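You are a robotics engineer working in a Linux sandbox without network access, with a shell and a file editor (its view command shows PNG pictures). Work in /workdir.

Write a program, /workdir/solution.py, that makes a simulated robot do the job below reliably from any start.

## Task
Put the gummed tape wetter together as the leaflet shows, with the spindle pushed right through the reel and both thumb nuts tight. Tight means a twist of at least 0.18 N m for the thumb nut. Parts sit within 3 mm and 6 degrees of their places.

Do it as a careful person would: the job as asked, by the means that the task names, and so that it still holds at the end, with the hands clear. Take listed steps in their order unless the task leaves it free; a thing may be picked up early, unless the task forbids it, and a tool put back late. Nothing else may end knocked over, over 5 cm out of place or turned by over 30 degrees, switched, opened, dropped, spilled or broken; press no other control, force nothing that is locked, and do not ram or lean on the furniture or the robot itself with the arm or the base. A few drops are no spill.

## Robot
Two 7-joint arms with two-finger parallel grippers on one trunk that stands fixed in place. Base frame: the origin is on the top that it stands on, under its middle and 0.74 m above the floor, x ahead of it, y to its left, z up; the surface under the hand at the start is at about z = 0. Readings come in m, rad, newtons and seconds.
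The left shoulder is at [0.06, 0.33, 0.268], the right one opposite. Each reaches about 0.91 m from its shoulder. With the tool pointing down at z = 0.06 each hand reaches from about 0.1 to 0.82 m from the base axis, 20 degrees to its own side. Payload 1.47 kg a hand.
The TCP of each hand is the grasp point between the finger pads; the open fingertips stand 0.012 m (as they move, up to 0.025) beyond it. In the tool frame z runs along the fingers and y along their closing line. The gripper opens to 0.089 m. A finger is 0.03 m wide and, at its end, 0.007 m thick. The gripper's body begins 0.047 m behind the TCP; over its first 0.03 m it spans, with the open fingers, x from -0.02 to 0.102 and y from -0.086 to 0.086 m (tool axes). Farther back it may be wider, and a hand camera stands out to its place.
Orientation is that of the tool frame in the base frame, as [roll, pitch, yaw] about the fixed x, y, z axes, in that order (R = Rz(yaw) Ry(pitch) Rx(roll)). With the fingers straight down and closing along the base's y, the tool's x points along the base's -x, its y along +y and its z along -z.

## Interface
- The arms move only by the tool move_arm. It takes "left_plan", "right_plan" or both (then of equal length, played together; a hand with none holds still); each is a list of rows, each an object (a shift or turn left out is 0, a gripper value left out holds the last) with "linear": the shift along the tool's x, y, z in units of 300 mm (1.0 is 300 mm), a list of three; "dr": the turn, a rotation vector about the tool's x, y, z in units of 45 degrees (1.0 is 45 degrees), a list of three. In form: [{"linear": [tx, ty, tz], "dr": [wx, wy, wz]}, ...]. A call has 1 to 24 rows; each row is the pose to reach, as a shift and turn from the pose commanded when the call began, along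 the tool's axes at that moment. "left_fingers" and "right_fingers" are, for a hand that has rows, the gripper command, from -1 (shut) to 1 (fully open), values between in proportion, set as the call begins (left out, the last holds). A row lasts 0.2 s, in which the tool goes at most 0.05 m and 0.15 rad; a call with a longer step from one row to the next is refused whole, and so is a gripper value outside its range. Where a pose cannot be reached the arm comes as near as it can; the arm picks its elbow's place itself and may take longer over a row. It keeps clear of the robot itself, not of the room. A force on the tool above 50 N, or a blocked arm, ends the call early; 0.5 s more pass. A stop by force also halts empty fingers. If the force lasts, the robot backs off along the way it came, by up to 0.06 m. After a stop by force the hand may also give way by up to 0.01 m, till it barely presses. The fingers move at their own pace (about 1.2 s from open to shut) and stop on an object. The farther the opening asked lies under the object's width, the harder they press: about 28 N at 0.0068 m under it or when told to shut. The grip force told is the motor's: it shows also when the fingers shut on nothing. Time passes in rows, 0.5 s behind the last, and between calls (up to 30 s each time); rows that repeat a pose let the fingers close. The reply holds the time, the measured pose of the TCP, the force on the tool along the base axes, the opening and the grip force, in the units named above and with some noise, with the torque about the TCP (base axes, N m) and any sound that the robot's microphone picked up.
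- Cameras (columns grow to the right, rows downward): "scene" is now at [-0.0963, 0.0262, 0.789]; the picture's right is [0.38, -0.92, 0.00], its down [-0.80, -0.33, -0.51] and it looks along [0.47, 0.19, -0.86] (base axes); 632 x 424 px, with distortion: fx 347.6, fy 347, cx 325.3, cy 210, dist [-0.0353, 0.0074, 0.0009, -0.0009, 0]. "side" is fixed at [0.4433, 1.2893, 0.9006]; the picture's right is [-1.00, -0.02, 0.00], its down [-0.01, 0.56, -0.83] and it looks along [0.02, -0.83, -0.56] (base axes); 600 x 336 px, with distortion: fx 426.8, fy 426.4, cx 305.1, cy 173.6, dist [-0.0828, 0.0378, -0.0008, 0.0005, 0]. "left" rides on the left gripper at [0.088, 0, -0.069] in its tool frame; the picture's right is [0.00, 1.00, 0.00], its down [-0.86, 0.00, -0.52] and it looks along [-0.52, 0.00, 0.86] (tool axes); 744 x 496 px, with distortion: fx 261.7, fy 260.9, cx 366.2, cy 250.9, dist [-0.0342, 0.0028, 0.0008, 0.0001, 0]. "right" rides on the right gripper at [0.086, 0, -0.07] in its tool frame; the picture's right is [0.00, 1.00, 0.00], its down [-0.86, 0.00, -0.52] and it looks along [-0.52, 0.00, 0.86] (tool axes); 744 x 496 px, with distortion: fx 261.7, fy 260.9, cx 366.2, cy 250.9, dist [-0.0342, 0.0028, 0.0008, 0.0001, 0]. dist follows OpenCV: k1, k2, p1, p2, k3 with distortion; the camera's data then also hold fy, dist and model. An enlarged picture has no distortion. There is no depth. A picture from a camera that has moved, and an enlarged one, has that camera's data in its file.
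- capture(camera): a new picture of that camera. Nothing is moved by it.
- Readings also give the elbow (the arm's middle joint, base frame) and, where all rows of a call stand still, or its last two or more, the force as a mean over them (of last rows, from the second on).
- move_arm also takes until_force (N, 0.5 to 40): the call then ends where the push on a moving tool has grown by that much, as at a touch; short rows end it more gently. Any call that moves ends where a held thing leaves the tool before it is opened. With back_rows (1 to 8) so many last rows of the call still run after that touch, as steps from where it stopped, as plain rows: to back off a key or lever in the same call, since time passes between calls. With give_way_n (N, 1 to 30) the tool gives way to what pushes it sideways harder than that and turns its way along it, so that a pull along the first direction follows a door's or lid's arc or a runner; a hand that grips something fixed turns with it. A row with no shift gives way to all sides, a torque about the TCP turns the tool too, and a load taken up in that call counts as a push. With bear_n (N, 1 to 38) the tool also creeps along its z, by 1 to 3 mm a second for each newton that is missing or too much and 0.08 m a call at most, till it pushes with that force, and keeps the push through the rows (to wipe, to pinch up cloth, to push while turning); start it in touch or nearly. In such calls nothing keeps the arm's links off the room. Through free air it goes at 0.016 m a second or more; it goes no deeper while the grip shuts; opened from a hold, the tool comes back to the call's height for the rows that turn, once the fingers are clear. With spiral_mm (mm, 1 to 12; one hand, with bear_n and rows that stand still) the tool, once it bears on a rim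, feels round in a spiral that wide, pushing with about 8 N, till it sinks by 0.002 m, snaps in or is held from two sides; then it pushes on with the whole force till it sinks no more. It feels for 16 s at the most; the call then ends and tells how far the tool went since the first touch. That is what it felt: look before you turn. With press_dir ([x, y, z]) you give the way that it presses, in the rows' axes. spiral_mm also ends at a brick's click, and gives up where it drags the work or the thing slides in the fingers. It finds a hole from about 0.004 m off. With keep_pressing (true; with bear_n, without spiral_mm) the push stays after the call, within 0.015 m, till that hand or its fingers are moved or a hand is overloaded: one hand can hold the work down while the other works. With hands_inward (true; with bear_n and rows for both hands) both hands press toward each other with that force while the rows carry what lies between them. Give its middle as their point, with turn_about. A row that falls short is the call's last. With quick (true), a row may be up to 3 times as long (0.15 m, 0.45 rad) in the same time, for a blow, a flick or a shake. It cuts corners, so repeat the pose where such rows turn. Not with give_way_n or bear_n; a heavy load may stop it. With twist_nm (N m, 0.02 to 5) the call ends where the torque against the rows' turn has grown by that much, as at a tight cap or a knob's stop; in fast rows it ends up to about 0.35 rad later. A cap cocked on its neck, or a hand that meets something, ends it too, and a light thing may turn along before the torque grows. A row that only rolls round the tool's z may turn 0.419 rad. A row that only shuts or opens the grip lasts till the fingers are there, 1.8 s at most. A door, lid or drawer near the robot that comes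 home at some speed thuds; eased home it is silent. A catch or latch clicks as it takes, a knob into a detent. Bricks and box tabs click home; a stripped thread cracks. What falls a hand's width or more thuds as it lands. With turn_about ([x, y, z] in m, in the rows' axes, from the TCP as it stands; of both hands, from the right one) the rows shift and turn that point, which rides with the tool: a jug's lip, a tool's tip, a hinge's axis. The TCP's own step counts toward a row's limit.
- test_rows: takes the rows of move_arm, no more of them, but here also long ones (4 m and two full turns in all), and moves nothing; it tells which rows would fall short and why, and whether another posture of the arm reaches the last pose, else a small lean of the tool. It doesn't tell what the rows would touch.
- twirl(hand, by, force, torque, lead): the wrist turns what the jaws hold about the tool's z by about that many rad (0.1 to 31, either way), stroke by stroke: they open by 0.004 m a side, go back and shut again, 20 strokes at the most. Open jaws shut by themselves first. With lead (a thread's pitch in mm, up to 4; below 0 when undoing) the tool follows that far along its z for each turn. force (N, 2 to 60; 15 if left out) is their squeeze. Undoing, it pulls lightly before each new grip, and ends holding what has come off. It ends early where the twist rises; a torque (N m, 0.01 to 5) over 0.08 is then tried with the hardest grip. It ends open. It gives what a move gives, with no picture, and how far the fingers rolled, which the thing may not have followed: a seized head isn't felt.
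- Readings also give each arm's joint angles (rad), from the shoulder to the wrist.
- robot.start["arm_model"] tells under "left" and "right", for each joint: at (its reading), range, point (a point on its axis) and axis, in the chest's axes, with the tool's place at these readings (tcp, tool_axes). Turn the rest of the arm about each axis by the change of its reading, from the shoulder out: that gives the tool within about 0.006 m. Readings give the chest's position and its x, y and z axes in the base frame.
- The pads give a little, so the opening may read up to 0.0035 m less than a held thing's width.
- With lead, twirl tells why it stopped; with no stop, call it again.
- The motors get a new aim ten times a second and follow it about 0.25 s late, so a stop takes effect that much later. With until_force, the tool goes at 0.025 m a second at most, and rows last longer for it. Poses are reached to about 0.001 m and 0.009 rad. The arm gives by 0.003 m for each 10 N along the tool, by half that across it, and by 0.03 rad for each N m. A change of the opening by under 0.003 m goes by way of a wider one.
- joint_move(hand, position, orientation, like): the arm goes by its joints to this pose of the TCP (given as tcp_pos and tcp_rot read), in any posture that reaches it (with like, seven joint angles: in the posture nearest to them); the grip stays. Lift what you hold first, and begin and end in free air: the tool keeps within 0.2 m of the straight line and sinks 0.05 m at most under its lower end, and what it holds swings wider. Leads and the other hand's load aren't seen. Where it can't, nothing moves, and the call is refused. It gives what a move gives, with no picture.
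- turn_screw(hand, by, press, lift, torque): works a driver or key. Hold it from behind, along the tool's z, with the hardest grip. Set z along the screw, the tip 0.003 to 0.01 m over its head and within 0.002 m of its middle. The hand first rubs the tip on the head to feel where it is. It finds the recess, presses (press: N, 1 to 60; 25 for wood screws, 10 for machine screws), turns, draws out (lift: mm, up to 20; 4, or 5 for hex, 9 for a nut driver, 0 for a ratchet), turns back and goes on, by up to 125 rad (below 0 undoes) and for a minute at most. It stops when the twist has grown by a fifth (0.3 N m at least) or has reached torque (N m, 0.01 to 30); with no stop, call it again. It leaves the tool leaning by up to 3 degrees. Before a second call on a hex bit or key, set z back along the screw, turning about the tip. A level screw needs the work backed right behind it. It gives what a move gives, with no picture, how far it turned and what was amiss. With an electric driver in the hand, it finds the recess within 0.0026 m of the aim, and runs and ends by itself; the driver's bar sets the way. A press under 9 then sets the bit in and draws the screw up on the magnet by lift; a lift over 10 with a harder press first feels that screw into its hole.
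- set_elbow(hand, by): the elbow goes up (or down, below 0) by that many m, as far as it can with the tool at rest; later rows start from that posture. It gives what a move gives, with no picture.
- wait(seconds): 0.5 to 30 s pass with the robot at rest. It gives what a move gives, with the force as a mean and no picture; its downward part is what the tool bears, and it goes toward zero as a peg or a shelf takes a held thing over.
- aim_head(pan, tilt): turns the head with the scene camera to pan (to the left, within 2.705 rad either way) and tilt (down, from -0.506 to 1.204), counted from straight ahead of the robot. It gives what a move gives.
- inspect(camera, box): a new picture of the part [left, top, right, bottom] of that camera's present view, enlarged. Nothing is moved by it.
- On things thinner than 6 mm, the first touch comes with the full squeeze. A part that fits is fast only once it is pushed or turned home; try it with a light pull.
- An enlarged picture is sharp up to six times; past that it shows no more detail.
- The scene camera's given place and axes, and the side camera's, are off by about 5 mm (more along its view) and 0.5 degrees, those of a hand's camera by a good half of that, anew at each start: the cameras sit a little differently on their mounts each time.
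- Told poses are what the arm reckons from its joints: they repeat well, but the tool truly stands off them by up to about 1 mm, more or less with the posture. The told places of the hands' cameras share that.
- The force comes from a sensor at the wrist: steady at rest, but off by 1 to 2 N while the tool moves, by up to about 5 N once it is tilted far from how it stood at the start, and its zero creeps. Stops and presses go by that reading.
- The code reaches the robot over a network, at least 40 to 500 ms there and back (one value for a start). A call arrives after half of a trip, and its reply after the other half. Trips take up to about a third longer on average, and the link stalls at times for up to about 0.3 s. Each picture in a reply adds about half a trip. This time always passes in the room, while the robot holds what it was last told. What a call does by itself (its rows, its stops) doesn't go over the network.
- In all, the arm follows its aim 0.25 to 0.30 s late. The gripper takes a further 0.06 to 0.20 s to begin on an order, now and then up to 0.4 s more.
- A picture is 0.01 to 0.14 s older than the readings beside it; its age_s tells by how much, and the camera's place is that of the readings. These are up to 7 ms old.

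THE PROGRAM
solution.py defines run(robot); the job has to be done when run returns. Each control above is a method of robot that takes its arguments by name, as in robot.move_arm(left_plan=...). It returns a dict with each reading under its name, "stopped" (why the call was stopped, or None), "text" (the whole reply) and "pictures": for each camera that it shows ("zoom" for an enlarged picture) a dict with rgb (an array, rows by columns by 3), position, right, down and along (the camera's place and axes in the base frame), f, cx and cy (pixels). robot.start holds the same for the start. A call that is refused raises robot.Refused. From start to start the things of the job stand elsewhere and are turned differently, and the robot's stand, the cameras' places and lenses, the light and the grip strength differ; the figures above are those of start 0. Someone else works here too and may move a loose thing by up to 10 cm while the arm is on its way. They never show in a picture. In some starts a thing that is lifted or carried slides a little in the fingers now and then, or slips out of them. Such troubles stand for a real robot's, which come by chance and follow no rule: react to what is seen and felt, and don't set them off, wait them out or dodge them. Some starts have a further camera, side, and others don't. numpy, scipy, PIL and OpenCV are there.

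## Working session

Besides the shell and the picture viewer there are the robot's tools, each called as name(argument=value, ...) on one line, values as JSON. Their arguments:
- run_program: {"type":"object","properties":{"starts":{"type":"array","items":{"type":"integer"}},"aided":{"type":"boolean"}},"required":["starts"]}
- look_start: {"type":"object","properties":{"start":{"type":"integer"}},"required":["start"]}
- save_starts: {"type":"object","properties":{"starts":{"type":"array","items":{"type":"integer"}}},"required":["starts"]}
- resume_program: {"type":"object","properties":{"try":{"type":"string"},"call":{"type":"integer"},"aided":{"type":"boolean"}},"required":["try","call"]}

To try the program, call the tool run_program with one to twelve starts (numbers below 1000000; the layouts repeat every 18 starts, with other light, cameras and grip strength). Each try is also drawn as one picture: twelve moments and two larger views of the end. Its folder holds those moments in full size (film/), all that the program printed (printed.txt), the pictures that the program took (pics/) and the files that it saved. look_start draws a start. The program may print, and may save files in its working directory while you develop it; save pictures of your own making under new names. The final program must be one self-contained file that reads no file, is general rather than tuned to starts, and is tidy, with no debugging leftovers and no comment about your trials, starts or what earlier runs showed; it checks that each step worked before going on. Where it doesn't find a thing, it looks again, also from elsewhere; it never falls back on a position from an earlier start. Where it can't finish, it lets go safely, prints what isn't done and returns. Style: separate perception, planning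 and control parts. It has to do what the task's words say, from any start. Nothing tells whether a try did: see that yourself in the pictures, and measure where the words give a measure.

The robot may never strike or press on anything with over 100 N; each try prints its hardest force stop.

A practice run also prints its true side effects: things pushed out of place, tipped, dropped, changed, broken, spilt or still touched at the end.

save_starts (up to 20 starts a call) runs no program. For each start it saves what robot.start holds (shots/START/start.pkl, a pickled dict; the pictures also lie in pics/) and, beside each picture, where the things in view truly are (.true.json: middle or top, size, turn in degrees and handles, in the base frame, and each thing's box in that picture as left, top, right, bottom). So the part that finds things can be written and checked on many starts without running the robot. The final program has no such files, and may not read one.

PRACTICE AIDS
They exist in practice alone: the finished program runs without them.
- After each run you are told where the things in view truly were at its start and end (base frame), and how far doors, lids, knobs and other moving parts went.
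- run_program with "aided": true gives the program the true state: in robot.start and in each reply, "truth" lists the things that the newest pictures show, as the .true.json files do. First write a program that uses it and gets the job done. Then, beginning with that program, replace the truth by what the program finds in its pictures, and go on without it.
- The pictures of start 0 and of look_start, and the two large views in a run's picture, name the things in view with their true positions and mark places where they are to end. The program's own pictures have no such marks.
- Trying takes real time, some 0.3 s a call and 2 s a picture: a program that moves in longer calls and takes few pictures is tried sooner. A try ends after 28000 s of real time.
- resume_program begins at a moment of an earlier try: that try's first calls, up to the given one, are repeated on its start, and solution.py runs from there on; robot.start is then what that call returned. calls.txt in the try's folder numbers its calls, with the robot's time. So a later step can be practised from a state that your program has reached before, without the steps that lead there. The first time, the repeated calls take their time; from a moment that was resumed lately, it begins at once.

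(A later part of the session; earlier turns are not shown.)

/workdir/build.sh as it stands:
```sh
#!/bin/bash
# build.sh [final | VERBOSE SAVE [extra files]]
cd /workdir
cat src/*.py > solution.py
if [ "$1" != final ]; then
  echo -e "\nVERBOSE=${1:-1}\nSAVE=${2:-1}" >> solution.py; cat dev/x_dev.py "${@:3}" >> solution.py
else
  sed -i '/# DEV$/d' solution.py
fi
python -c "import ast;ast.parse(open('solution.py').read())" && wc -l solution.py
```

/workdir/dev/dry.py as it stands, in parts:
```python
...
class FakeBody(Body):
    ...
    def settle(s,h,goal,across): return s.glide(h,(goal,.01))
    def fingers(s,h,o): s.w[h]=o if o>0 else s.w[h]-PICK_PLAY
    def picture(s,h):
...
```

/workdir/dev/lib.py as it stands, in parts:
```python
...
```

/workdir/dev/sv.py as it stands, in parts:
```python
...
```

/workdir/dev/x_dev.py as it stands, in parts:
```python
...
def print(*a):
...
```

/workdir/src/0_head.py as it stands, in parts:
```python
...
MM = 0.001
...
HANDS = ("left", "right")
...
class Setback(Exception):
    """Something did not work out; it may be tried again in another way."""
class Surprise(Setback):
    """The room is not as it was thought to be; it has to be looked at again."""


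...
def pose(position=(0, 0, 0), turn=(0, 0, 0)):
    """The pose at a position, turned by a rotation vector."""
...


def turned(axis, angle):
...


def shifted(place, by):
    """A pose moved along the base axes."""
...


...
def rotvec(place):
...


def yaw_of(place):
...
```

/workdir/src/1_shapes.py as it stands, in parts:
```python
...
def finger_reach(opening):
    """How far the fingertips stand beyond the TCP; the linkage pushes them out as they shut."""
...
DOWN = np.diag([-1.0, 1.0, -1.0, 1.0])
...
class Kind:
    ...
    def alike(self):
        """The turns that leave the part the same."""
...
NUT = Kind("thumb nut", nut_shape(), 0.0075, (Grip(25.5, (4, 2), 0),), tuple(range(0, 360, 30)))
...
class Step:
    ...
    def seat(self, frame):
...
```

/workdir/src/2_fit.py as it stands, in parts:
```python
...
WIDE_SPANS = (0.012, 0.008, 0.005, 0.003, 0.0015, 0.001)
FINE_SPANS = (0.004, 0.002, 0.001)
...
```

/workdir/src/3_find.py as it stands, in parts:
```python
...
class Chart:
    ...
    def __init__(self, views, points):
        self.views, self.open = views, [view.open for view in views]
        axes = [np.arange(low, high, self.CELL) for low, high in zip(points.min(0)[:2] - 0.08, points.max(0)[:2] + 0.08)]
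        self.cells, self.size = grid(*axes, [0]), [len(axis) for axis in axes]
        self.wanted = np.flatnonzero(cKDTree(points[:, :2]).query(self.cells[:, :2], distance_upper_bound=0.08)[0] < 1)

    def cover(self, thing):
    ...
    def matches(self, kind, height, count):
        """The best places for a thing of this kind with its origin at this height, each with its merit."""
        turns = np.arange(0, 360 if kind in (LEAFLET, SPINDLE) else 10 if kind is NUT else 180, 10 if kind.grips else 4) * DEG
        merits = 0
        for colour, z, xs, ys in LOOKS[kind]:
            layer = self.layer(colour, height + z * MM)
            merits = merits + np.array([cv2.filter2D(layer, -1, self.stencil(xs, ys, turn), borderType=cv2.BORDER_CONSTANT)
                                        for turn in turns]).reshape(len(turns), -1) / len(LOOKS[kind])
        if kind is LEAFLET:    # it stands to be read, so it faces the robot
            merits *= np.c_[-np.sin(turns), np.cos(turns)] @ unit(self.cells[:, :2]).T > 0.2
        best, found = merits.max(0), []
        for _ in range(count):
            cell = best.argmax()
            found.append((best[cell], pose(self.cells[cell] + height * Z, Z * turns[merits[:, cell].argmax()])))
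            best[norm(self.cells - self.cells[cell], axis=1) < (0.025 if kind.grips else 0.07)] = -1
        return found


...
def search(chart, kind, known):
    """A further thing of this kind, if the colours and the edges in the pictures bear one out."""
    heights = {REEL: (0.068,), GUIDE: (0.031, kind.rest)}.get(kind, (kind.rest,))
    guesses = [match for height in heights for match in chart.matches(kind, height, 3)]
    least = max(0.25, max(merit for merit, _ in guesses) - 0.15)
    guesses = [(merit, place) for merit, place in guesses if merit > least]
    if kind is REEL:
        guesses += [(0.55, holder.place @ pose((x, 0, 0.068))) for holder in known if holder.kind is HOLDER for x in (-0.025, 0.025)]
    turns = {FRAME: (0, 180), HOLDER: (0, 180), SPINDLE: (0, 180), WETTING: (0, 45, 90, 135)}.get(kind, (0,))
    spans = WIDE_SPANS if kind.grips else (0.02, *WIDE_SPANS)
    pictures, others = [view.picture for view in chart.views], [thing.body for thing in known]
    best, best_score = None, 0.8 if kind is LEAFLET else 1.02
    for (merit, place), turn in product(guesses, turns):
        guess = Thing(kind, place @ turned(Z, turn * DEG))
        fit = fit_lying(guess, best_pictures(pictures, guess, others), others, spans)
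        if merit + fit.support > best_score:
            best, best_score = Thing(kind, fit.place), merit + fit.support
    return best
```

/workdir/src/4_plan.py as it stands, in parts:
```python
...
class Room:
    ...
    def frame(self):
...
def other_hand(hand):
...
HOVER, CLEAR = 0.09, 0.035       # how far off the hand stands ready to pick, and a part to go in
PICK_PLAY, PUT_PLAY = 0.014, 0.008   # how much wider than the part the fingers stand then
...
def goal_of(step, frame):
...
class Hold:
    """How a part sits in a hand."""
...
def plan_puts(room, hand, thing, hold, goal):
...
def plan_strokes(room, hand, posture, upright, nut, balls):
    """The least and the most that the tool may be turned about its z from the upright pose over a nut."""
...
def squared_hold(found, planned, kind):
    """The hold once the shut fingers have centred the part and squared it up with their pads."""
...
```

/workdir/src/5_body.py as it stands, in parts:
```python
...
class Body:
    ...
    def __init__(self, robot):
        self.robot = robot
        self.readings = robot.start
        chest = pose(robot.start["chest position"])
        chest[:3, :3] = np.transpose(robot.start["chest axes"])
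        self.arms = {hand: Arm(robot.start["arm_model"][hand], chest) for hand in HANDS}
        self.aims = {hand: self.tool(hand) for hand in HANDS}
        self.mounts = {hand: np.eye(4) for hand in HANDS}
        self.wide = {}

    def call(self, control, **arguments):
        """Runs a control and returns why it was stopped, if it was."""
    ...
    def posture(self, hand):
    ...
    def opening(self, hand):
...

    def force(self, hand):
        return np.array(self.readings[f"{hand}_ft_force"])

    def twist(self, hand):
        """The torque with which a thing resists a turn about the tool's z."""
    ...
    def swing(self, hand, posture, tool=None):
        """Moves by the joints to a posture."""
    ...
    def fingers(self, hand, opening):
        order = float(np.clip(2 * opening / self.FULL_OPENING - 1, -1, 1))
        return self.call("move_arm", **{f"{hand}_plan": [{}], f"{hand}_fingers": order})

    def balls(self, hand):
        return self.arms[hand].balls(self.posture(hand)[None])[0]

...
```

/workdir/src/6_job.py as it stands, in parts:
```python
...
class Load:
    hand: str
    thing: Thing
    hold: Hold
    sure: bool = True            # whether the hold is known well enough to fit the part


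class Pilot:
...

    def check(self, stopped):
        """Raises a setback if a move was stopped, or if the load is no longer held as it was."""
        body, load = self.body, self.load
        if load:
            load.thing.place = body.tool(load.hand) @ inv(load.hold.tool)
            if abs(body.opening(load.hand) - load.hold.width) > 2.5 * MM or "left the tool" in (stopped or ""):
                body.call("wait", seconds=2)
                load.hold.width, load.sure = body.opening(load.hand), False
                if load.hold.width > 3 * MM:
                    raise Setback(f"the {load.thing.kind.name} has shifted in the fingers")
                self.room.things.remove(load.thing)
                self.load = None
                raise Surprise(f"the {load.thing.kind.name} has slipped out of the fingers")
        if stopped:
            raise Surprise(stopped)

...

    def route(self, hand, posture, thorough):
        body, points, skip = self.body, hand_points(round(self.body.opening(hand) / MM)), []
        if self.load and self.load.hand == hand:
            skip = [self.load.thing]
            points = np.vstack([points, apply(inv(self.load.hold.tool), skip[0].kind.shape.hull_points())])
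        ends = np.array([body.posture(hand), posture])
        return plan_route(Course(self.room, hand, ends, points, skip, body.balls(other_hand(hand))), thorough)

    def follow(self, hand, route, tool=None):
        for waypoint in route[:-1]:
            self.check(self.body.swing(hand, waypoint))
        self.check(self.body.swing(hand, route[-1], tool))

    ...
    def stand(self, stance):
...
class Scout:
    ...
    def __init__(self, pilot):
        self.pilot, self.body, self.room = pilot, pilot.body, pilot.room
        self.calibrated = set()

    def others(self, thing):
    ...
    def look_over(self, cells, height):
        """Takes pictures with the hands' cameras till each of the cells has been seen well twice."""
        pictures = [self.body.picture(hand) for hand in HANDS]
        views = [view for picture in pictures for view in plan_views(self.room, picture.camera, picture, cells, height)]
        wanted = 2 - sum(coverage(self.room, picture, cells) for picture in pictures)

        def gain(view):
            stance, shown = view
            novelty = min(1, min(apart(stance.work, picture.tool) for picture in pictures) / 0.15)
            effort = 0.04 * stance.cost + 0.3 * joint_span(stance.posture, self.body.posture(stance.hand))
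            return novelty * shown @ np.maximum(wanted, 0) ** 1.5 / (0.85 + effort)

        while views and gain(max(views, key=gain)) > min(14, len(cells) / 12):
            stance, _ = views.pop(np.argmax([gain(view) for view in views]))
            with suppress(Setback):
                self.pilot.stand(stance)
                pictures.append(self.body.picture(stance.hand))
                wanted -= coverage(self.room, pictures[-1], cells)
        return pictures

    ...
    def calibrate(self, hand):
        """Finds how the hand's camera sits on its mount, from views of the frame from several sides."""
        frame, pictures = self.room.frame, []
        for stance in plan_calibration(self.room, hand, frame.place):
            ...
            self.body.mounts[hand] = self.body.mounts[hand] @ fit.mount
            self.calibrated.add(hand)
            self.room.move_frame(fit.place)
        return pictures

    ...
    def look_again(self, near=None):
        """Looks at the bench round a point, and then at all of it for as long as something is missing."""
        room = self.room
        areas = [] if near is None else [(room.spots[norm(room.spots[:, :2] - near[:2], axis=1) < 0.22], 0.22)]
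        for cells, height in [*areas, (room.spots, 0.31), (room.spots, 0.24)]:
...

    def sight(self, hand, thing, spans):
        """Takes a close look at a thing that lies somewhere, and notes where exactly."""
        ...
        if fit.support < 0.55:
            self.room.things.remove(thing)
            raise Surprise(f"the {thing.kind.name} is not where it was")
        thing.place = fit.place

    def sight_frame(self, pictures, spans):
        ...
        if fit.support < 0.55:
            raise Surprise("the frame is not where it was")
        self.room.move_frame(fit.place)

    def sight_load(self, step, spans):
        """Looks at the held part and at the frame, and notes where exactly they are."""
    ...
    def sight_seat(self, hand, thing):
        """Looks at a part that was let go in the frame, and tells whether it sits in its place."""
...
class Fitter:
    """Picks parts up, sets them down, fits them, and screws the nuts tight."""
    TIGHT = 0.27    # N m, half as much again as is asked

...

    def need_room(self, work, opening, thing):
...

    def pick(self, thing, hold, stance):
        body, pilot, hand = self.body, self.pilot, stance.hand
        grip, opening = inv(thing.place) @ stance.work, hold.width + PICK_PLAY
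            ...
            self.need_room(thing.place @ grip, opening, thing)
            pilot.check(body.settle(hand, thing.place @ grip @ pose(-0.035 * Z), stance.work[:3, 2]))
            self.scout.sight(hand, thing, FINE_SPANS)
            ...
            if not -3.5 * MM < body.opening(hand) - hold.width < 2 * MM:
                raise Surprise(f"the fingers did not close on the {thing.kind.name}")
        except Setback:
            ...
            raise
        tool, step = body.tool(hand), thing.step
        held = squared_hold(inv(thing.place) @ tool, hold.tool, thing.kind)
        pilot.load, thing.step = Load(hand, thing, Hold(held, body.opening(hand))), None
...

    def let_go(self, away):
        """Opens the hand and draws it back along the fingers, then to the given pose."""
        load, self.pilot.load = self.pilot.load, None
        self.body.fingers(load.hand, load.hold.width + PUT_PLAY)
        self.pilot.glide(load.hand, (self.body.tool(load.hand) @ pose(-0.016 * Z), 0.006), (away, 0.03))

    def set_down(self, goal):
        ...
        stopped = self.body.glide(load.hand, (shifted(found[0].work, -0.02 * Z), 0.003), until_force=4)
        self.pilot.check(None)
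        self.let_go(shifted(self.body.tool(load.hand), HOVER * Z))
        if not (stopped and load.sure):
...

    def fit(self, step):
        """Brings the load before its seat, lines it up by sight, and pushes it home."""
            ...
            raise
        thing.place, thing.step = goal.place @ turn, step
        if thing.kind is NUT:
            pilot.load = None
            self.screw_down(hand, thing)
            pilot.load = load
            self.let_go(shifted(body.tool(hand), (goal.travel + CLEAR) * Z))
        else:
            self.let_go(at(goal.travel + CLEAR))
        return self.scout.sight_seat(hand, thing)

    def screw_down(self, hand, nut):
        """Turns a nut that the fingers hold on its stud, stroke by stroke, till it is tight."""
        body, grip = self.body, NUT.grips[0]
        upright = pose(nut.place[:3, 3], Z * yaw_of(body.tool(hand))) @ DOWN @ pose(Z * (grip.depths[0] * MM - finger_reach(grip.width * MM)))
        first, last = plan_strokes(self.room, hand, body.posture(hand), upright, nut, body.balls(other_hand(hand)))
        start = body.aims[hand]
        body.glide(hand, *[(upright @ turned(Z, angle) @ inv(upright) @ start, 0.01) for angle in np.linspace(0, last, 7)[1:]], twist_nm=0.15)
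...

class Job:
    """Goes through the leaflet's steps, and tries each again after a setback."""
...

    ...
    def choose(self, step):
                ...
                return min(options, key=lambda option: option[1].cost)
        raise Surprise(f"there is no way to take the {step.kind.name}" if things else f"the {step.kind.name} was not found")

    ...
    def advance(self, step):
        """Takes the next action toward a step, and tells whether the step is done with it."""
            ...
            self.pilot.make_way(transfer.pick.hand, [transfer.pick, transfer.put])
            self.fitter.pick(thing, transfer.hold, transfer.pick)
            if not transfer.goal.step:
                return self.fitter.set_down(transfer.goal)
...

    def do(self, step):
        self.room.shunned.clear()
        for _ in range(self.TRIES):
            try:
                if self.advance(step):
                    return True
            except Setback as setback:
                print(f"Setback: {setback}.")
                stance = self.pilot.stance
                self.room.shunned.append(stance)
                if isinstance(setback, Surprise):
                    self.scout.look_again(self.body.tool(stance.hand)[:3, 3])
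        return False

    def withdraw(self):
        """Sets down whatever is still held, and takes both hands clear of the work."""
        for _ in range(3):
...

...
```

```bash
cd /workdir; python - <<'EOF'
import re
def sub(path, old, new, count=1):
    s=open(path).read(); assert s.count(old)>=1, (path, old); open(path,'w').write(s.replace(old,new,count))

sub('src/0_head.py','''    """The room is not as it was thought to be; it has to be looked at again."""
''','''    """The room is not as it was thought to be; it has to be looked at again, round a pose first."""

    def __init__(self, message, place):
        super().__init__(message)
        self.place = place
''')

# body
sub('src/5_body.py','''        self.wide = {}
''','''        self.orders = {hand: 1.0 for hand in HANDS}
        self.wide = {}
''')
sub('src/5_body.py','''        return self.call("move_arm", **{f"{hand}_plan": [{}], f"{hand}_fingers": order})
''','''        if order != self.orders[hand]:
            self.call("move_arm", **{f"{hand}_plan": [{}], f"{hand}_fingers": order})
            self.orders[hand] = order

    def feel_in(self, hand, direction, push):
        """Bears on a rim, feels round for the way in, and pushes on along it."""
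        self.call("move_arm", **{f"{hand}_plan": [{}] * 3}, bear_n=push, spiral_mm=3,
                  press_dir=(direction @ self.aims[hand][:3, :3]).tolist())
        self.aims[hand] = self.tool(hand)
''')

J='src/6_job.py'
s=open(J).read()
a=s.index('    def check(self, stopped):'); b=s.index('    def route(self, hand')
s=s[:a]+'''    def check(self, hand, stopped=None):
        """Raises a setback if a move was stopped, or if the load is no longer held as it was."""
        body, load = self.body, self.load
        if load:
            name, width = load.thing.kind.name, load.hold.width
            load.thing.place = body.tool(load.hand) @ inv(load.hold.tool)
            if abs(body.opening(load.hand) - width) > 2.5 * MM or "left the tool" in (stopped or ""):
                body.call("wait", seconds=2)
                load.hold.width, load.sure = body.opening(load.hand), False
                if load.hold.width > 3 * MM:
                    raise Setback(f"the {name} has shifted in the fingers")
                self.load = None
                self.room.things.remove(load.thing)
                body.fingers(load.hand, width + PUT_PLAY)
                raise Surprise(f"the {name} has slipped out of the fingers", load.thing.place)
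        if stopped:
            raise Surprise(stopped, body.tool(hand))

    def glide(self, hand, *legs, **options):
        self.check(hand, self.body.glide(hand, *legs, **options))

    def settle(self, hand, goal, across):
        self.check(hand, self.body.settle(hand, goal, across))

'''+s[b:]
s=s.replace('self.check(self.body.swing(','self.check(hand, self.body.swing(')
s=s.replace("        self.calibrated = set()\n","").replace("            self.calibrated.add(hand)\n","")
s=s.replace('''            self.room.things.remove(thing)
            raise Surprise(f"the {thing.kind.name} is not where it was")''','''            raise self.lost(thing, "is not where it was")''')
s=s.replace('''            self.room.things.remove(thing)
            raise Surprise(f"the {thing.kind.name} is not where it was let go")''','''            raise self.lost(thing, "is not where it was let go")''')
s=s.replace('''            self.room.things.remove(load.thing)
            raise Surprise(f"the {load.thing.kind.name} has to be found again")''','''            raise self.scout.lost(load.thing, "has to be found again")''')
s=s.replace('''    def sight(self, hand, thing, spans):''','''    def lost(self, thing, why):
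        """Forgets a thing, and gives the surprise that leads to a search for it."""
        self.room.things.remove(thing)
        return Surprise(f"the {thing.kind.name} {why}", thing.place)

    def sight(self, hand, thing, spans):''')
s=s.replace('raise Surprise("the frame is not where it was")','raise Surprise("the frame is not where it was", frame.place)')
s=s.replace('''        pilot.stand(stance)
        body.fingers(hand, opening)
        try:''','''        if opening < body.opening(hand):
            body.fingers(hand, opening)
        pilot.stand(stance)
        body.fingers(hand, opening)
        try:''')
s=s.replace('pilot.check(body.settle(hand, thing.place @ grip @ pose(-0.035 * Z), stance.work[:3, 2]))','pilot.settle(hand, thing.place @ grip @ pose(-0.035 * Z), stance.work[:3, 2])')
s=s.replace('raise Surprise(f"the fingers did not close on the {thing.kind.name}")','raise Surprise(f"the fingers did not close on the {thing.kind.name}", thing.place)')
s=s.replace("        self.pilot.check(None)\n        self.let_go(shifted(self.body.tool(load.hand), HOVER","        self.pilot.check(load.hand)\n        self.let_go(shifted(self.body.tool(load.hand), HOVER")
a=s.index('    def fit(self, step):'); b=s.index('class Job:')
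s=s[:a]+'''    def line_up(self, step, turn):
        """Brings the load close before its seat, by sight. Returns the tool's pose for when it is home."""
        load = self.pilot.load
        for spans in (WIDE_SPANS, FINE_SPANS):
            self.scout.sight_load(step, spans)
            goal = goal_of(step, self.room.frame.place)
            work = goal.place @ turn @ load.hold.tool
            self.need_room(work, load.hold.width + PUT_PLAY, load.thing)
            self.pilot.settle(load.hand, shifted(work, goal.way_out * (goal.travel + 0.007)), goal.way_out)
        return work

    def push_home(self, goal, work):
        """Pushes the load in till it is stopped, and feels for the way on if that is short of its seat."""
        body, load, push = self.body, self.pilot.load, goal.step.push
        hand, start = load.hand, body.aims[load.hand]

        def short(tool):
            return (tool - work)[:3, 3] @ goal.way_out

        legs = ((goal.travel - 0.005, 0.002), (min(0.005, goal.travel - 0.005), 0.005), (-0.005, 0.0015))
        body.glide(hand, *[(shifted(start, goal.way_out * (depth - short(start))), stride) for depth, stride in legs],
                   until_force=push)
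        self.pilot.check(hand)
        print("   short", round(short(body.tool(hand)) / MM, 1), bool(body.readings["stopped"]))  # DEV
        allowed = goal.travel + 1.5 * MM if load.thing.kind is NUT else 3.5 * MM
        if short(body.tool(hand)) > allowed and load.thing.kind is not NUT:
            body.feel_in(hand, -goal.way_out, push)
            self.pilot.check(hand)
            print("Setback (felt in):", load.thing.kind.name, round(short(body.tool(hand)) / MM, 1))  # DEV
        if short(body.tool(hand)) > allowed:
            load.catches += 1
            load.sure = load.catches < 2
            raise Setback(f"the {load.thing.kind.name} is caught {short(body.tool(hand)) / MM:.0f} mm before its seat")

    def fit(self, step):
        """Puts the load into its seat, lets go, and tells whether it is seen to sit there."""
        body, pilot, load = self.body, self.pilot, self.pilot.load
        hand, thing = load.hand, load.thing
        goal = goal_of(step, self.room.frame.place)
        found = plan_puts(self.room, hand, thing, load.hold, goal)
        if not found:
            load.sure = False
            raise Setback(f"the {thing.kind.name} cannot be fitted as it is held")
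        stance, turn = found[0], thing.kind.alike()[found[0].index]
        pilot.stand(stance)
        try:
            work = self.line_up(step, turn)
            goal = goal_of(step, self.room.frame.place)
            self.push_home(goal, work)
        except Setback:
            depth = (body.tool(hand) - stance.ready)[:3, 3] @ goal.way_out
            body.glide(hand, (shifted(body.tool(hand), -depth * goal.way_out), 0.008))
            raise
        thing.place, thing.step, pilot.load = goal.place @ turn, step, None
        try:
            if thing.kind is NUT:
                self.screw_down(hand, thing)
        finally:
            self.let_go(load, goal.way_out * (goal.travel + CLEAR))
        return self.scout.sight_seat(hand, thing)

    def screw_down(self, hand, nut):
        """Turns a nut that the fingers hold on its stud, stroke by stroke, till it is tight."""
        body, width = self.body, NUT.grips[0].width * MM
        upright = pose(nut.place[:3, 3], Z * yaw_of(body.tool(hand))) @ DOWN \\
            @ pose(Z * (NUT.grips[0].depths[0] * MM - finger_reach(width)))
        first, last = plan_strokes(self.room, hand, body.posture(hand), upright, nut, body.balls(other_hand(hand)))

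        def turned_to(angle, tool=upright):
            return upright @ turned(Z, angle) @ inv(upright) @ tool, 0.01

        def angle_now():
            return rotvec(inv(upright) @ body.tool(hand))[2]

        body.glide(hand, *[turned_to(angle, body.aims[hand]) for angle in np.linspace(0, last, 7)[1:]], twist_nm=self.SNUG)
        turned_by, snug = 0.0, False
        print("   strokes", first, last)  # DEV
        for _ in range(100):
            body.fingers(hand, width + PUT_PLAY)
            self.pilot.glide(hand, turned_to(angle_now()), turned_to(first))
            zero = body.twist(hand)
            body.fingers(hand, 0)
            if abs(body.opening(hand) - width) > 3 * MM:
                raise self.scout.lost(nut, "is not on its stud")
            if snug:
                twists = []
                for angle in np.arange(first + 0.13, last, 0.13):
                    self.pilot.glide(hand, turned_to(angle))
                    twists.append(body.twist(hand) - zero)
                    if is_tight(twists):
                        print("   twists", np.round(twists, 2))  # DEV
                        return
                    if len(twists) > 3 and max(twists[-3:]) < 0.12:
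                        break
                print("   twists", np.round(twists, 2))  # DEV
                snug = max(twists[-3:]) >= 0.12
            else:
                snug = bool(body.glide(hand, turned_to(last), twist_nm=self.SNUG))
            turned_by += angle_now() - first
            print(f"   stroke {turned_by:.1f} {body.twist(hand) - zero:.2f} {snug}")  # DEV
            if turned_by > 60:
                break
        raise Setback("the thumb nut does not come tight")


def is_tight(twists):
    """Whether the last readings of a twist are well over the 0.18 N m that is asked, though they scatter."""
    return any(len(twists) >= count and np.mean(twists[-count:]) > least for count, least in ((2, 0.28), (4, 0.25), (7, 0.22)))


'''+s[b:]
s=s.replace('    TIGHT = 0.27    # N m, half as much again as is asked','    SNUG = 0.15    # N m, at which a quick stroke ends')
s=s.replace('''    def let_go(self, away):
        """Opens the hand and draws it back along the fingers, then to the given pose."""
        load, self.pilot.load = self.pilot.load, None
        self.body.fingers(load.hand, load.hold.width + PUT_PLAY)
        self.pilot.glide(load.hand, (self.body.tool(load.hand) @ pose(-0.016 * Z), 0.006), (away, 0.03))
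''','''    def let_go(self, load, away):
        """Opens the hand and draws it back along the fingers, then by the given shift from where it was."""
        self.pilot.load = None
        self.body.fingers(load.hand, load.hold.width + PUT_PLAY)
        tool = self.body.tool(load.hand)
        self.pilot.glide(load.hand, (tool @ pose(-0.016 * Z), 0.006), (shifted(tool, away), 0.03))
''')
s=s.replace("self.let_go(shifted(self.body.tool(load.hand), HOVER * Z))","self.let_go(load, HOVER * Z)")
s=s.replace("    sure: bool = True            # whether the hold is known well enough to fit the part\n","    sure: bool = True            # whether the hold is known well enough to fit the part\n    catches: int = 0             # how often it has been caught on its way in\n")
s=s.replace('''        raise Surprise(f"there is no way to take the {step.kind.name}" if things else f"the {step.kind.name} was not found")''','''        if things:
            raise self.scout.lost(things[0], "cannot be taken where it seems to be")
        raise Surprise(f"the {step.kind.name} was not found", goal.place)''')
a=s.index('    def do(self, step):'); b=s.index('    def withdraw(self):')
s=s[:a]+'''    def do(self, step):
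        self.room.shunned.clear()
        for attempt in range(1, self.TRIES + 1):
            try:
                if self.advance(step):
                    return True
            except Setback as setback:
                print(f"Setback: {setback}.")
                self.room.shunned.append(self.pilot.stance)
                if isinstance(setback, Surprise):
                    self.scout.look_again(setback.place)
                elif attempt % 4 == 0:
                    self.scout.look_again(self.pilot.stance.work)
        return False

'''+s[b:]
s=s.replace('norm(room.spots[:, :2] - near[:2], axis=1) < 0.22','norm(room.spots[:, :2] - near[:2, 3], axis=1) < 0.22')
s=s.replace('"""Looks at the bench round a point,','"""Looks at the bench round a pose,')
open(J,'w').write(s)
EOF
grep -n "Surprise(" src/*.py | cut -c1-150; grep -n "check(" src/6_job.py | cut -c1-140
```

```text
src/0_head.py:29:class Surprise(Setback):
src/6_job.py:38:                raise Surprise(f"the {name} has slipped out of the fingers", load.thing.place)
src/6_job.py:40:            raise Surprise(stopped, body.tool(hand))
src/6_job.py:192:        return Surprise(f"the {thing.kind.name} {why}", thing.place)
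src/6_job.py:205:            raise Surprise("the frame is not where it was", frame.place)
src/6_job.py:261:                raise Surprise(f"the fingers did not close on the {thing.kind.name}", thing.place)
src/6_job.py:428:        raise Surprise(f"the {step.kind.name} was not found", goal.place)
24:    def check(self, hand, stopped=None):
43:        self.check(hand, self.body.glide(hand, *legs, **options))
46:        self.check(hand, self.body.settle(hand, goal, across))
58:            self.check(hand, self.body.swing(hand, waypoint))
59:        self.check(hand, self.body.swing(hand, route[-1], tool))
291:        self.pilot.check(load.hand)
318:        self.pilot.check(hand)
323:            self.pilot.check(hand)
```

```bash
cd /workdir; python - <<'EOF'
def sub(path, old, new, count=1):
    s=open(path).read(); assert s.count(old)>=1, (path, old); open(path,'w').write(s.replace(old,new,count))
sub('src/5_body.py','''        self.orders = {hand: 1.0 for hand in HANDS}
''','')
sub('src/5_body.py','''        order = float(np.clip(2 * opening / self.FULL_OPENING - 1, -1, 1))
        if order != self.orders[hand]:
            self.call("move_arm", **{f"{hand}_plan": [{}], f"{hand}_fingers": order})
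            self.orders[hand] = order
''','''        if abs(opening - self.opening(hand)) > MM:
            order = float(np.clip(2 * opening / self.FULL_OPENING - 1, -1, 1))
            self.call("move_arm", **{f"{hand}_plan": [{}], f"{hand}_fingers": order})
''')
sub('src/5_body.py','''    def force(self, hand):
        return np.array(self.readings[f"{hand}_ft_force"])

''','')
sub('src/3_find.py','''        self.wanted = np.flatnonzero(cKDTree(points[:, :2]).query(self.cells[:, :2], distance_upper_bound=0.08)[0] < 1)
''','''        self.outside = cKDTree(points[:, :2]).query(self.cells[:, :2], distance_upper_bound=0.08)[0]
        self.wanted = np.flatnonzero(self.outside < 1)
''')
sub('src/3_find.py','''        best, found = merits.max(0), []
''','''        best, found = merits.max(0) * (self.outside < 0.055), []
''')
sub('src/3_find.py','(0.55, holder.place','(0.7, holder.place')
sub('src/3_find.py','''        if merit + fit.support > best_score:''','''        if merit + fit.support > best_score and (fit.support > 0.45 or not kind.grips):''')
EOF
grep -h "stock from" runs/016*/log.txt | wc -l; sed -n 1,60p dev/t13.py | head -40
```

```text
21
from sv import *
rows=[];ims=[]
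for run in (RUNS[1],RUNS[3],RUNS[6],RUNS[7],RUNS[8]):
    pics,spots,truth=load(run)
    ch=Chart([Colours(p) for p in pics],spots); col=[]
    for t in truth:
        if t.kind in(FRAME,RACK,HOLDER): ch.cover(t)
    L=[t for t in truth if t.kind is LEAFLET][0]
    for c,h in ((PAPER,.005),(BENCH,.003)):
        A=ch.layer(c,h); im=cv2.applyColorMap((A*255).astype(np.uint8),cv2.COLORMAP_VIRIDIS)
        q=(apply(L.place,np.array([(-.21,-.095,0),(.21,-.095,0),(.21,.095,0),(-.21,.095,0)]))-ch.cells[0])/ch.CELL
        cv2.polylines(im,[q[:,[1,0]].astype(np.int32)],True,(0,0,255)); col.append(cv2.resize(im[::-1,::-1],(390,390),interpolation=cv2.INTER_AREA))
    S=[t for t in truth if t.kind is SPINDLE][0]; p=best_pictures(pics,S,[],1)[0]; u=p.project(S.place[:3,3])[0].astype(int)
    im=cv2.copyMakeBorder(draw(p,[S.body]),60,60,60,60,0)[u[1]:u[1]+120,u[0]:u[0]+120]; col.append(cv2.resize(im,(390,390),interpolation=cv2.INTER_CUBIC))
    rows.append(np.vstack(col))
cv2.imwrite('../tmp/m.png',np.hstack(rows))
```

```bash
cd /workdir; python - <<'EOF'
J='src/6_job.py'
s=open(J).read()
def sub(old,new):
    global s
    assert s.count(old)==1,(old,s.count(old)); s=s.replace(old,new)
sub("    def pick(self, thing, hold, stance):\n","    def grasp(self, thing, hold, stance):\n        \"\"\"Goes to a part, lines the hand up with it by sight, and shuts the fingers on it.\"\"\"\n")
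a=s.index("        tool, step = body.tool(hand), thing.step\n"); b=s.index("    def let_go(self")
s=s[:a]+'''        held = squared_hold(inv(thing.place) @ body.tool(hand), hold.tool, thing.kind)
        pilot.load = Load(hand, thing, Hold(held, body.opening(hand)))

    def lift(self):
        """Lifts the load, or draws it out of the frame. Tells whether it has come, as a nut on its thread won't."""
        load = self.pilot.load
        hand, thing, tool = load.hand, load.thing, self.body.tool(load.hand)
        if thing.step:
            goal = goal_of(thing.step, self.room.frame.place)
            if self.body.glide(hand, (shifted(tool, goal.way_out * (goal.travel + CLEAR)), 0.003), until_force=10):
                self.pilot.check(hand)
                return False
            thing.step = None
            self.pilot.check(hand)
        else:
            lifted = shifted(tool, 0.012 * Z)
            self.pilot.glide(hand, (lifted, 0.006), (lifted @ pose(-0.08 * Z), 0.025))
        return True

'''+s[b:]
a=s.index("        thing.place, thing.step, pilot.load = goal.place @ turn, step, None\n"); b=s.index("    def screw_down")
s=s[:a]+'''        thing.place, thing.step = goal.place @ turn, step
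        return self.finish()

    def finish(self):
        """Leaves the load in the frame, a nut screwed tight, and tells whether it is seen to sit in its place."""
        load, self.pilot.load = self.pilot.load, None
        goal = goal_of(load.thing.step, self.room.frame.place)
        try:
            if load.thing.kind is NUT:
                load.thing.place = goal.place
                self.screw_down(load.hand, load.thing)
        finally:
            self.let_go(load, goal.way_out * (goal.travel + CLEAR))
        return self.scout.sight_seat(load.hand, load.thing)

'''+s[b:]
sub('''"""Puts the load into its seat, lets go, and tells whether it is seen to sit there."""''','''"""Puts the load into its seat, and tells whether it is seen to sit there."""''')
sub('''            self.fitter.pick(thing, transfer.hold, transfer.pick)
''','''            self.fitter.grasp(thing, transfer.hold, transfer.pick)
            if not self.fitter.lift():
                return self.fitter.finish()
''')
open(J,'w').write(s)
EOF
sed -i 's/who in(.fit.,.insert.,.push_home.)/who=="push_home"/' dev/dry.py; sed -i 's/    def fingers(s,h,o): s.w\[h\]=o if o>0 else s.w\[h\]-PICK_PLAY/    def fingers(s,h,o): s.w[h]=o if o>0 else s.w[h]-PICK_PLAY/' dev/dry.py
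cd dev; (OMP_NUM_THREADS=1 python dry.py 0 5 7 8 > ../tmp/d1.txt 2>&1 &) ; OMP_NUM_THREADS=1 python dry.py 10 12 13 3 > ../tmp/d2.txt 2>&1; sleep 20; cut -c1-260 ../tmp/d1.txt ../tmp/d2.txt
```

```text
    The tape wetter is together, and both thumb nuts are tight.
0 {'swings': 77, 'span': 25.97, 'carry': 6.03, 'high': 0.25, 'pics': 24, 'explore': [(3, 0.1), (3, 0.1)], 'strokes': [[-0.0, 2.4], [-0.0, 2.4]]} cpu 32
    The tape wetter is together, and both thumb nuts are tight.
5 {'swings': 66, 'span': 26.48, 'carry': 6.65, 'high': 0.25, 'pics': 24, 'explore': [], 'strokes': [[-0.0, 2.4], [-0.0, 2.4]]} cpu 59
    The tape wetter is together, and both thumb nuts are tight.
7 {'swings': 74, 'span': 25.86, 'carry': 6.18, 'high': 0.25, 'pics': 23, 'explore': [(3, 0.2), (3, 0.1), (3, 0.3)], 'strokes': [[-0.0, 2.4], [-0.0, 2.4]]} cpu 47
    The tape wetter is together, and both thumb nuts are tight.
8 {'swings': 78, 'span': 34.78, 'carry': 7.72, 'high': 0.25, 'pics': 23, 'explore': [(5, 0.5), (5, 1.3)], 'strokes': [[-0.0, 2.4], [-1.0, 1.4]]} cpu 53
    The tape wetter is together, and both thumb nuts are tight.
10 {'swings': 77, 'span': 26.03, 'carry': 5.58, 'high': 0.25, 'pics': 24, 'explore': [(4, 0.6)], 'strokes': [[-0.0, 2.4], [-0.0, 2.4]]} cpu 59
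    The tape wetter is together, and both thumb nuts are tight.
12 {'swings': 80, 'span': 31.23, 'carry': 6.55, 'high': 0.3, 'pics': 24, 'explore': [(3, 0.6)], 'strokes': [[-0.0, 2.4], [-0.0, 2.4]]} cpu 44
    The tape wetter is together, and both thumb nuts are tight.
13 {'swings': 72, 'span': 25.71, 'carry': 5.12, 'high': 0.25, 'pics': 23, 'explore': [(3, 0.1)], 'strokes': [[-1.4, 1.0], [-0.0, 2.4]]} cpu 54
    The tape wetter is together, and both thumb nuts are tight.
3 {'swings': 73, 'span': 34.94, 'carry': 6.88, 'high': 0.25, 'pics': 24, 'explore': [(5, 0.5), (5, 0.5), (3, 1.1)], 'strokes': [[-0.0, 2.4], [-0.0, 2.4]]} cpu 58
```

```bash
cd /workdir; ./build.sh 1 1; df -h /workdir | tail -1; du -sh runs
```

```text
2096 solution.py
/dev/vda        252G  2.8G   79G   4% /
1.3G	runs
```

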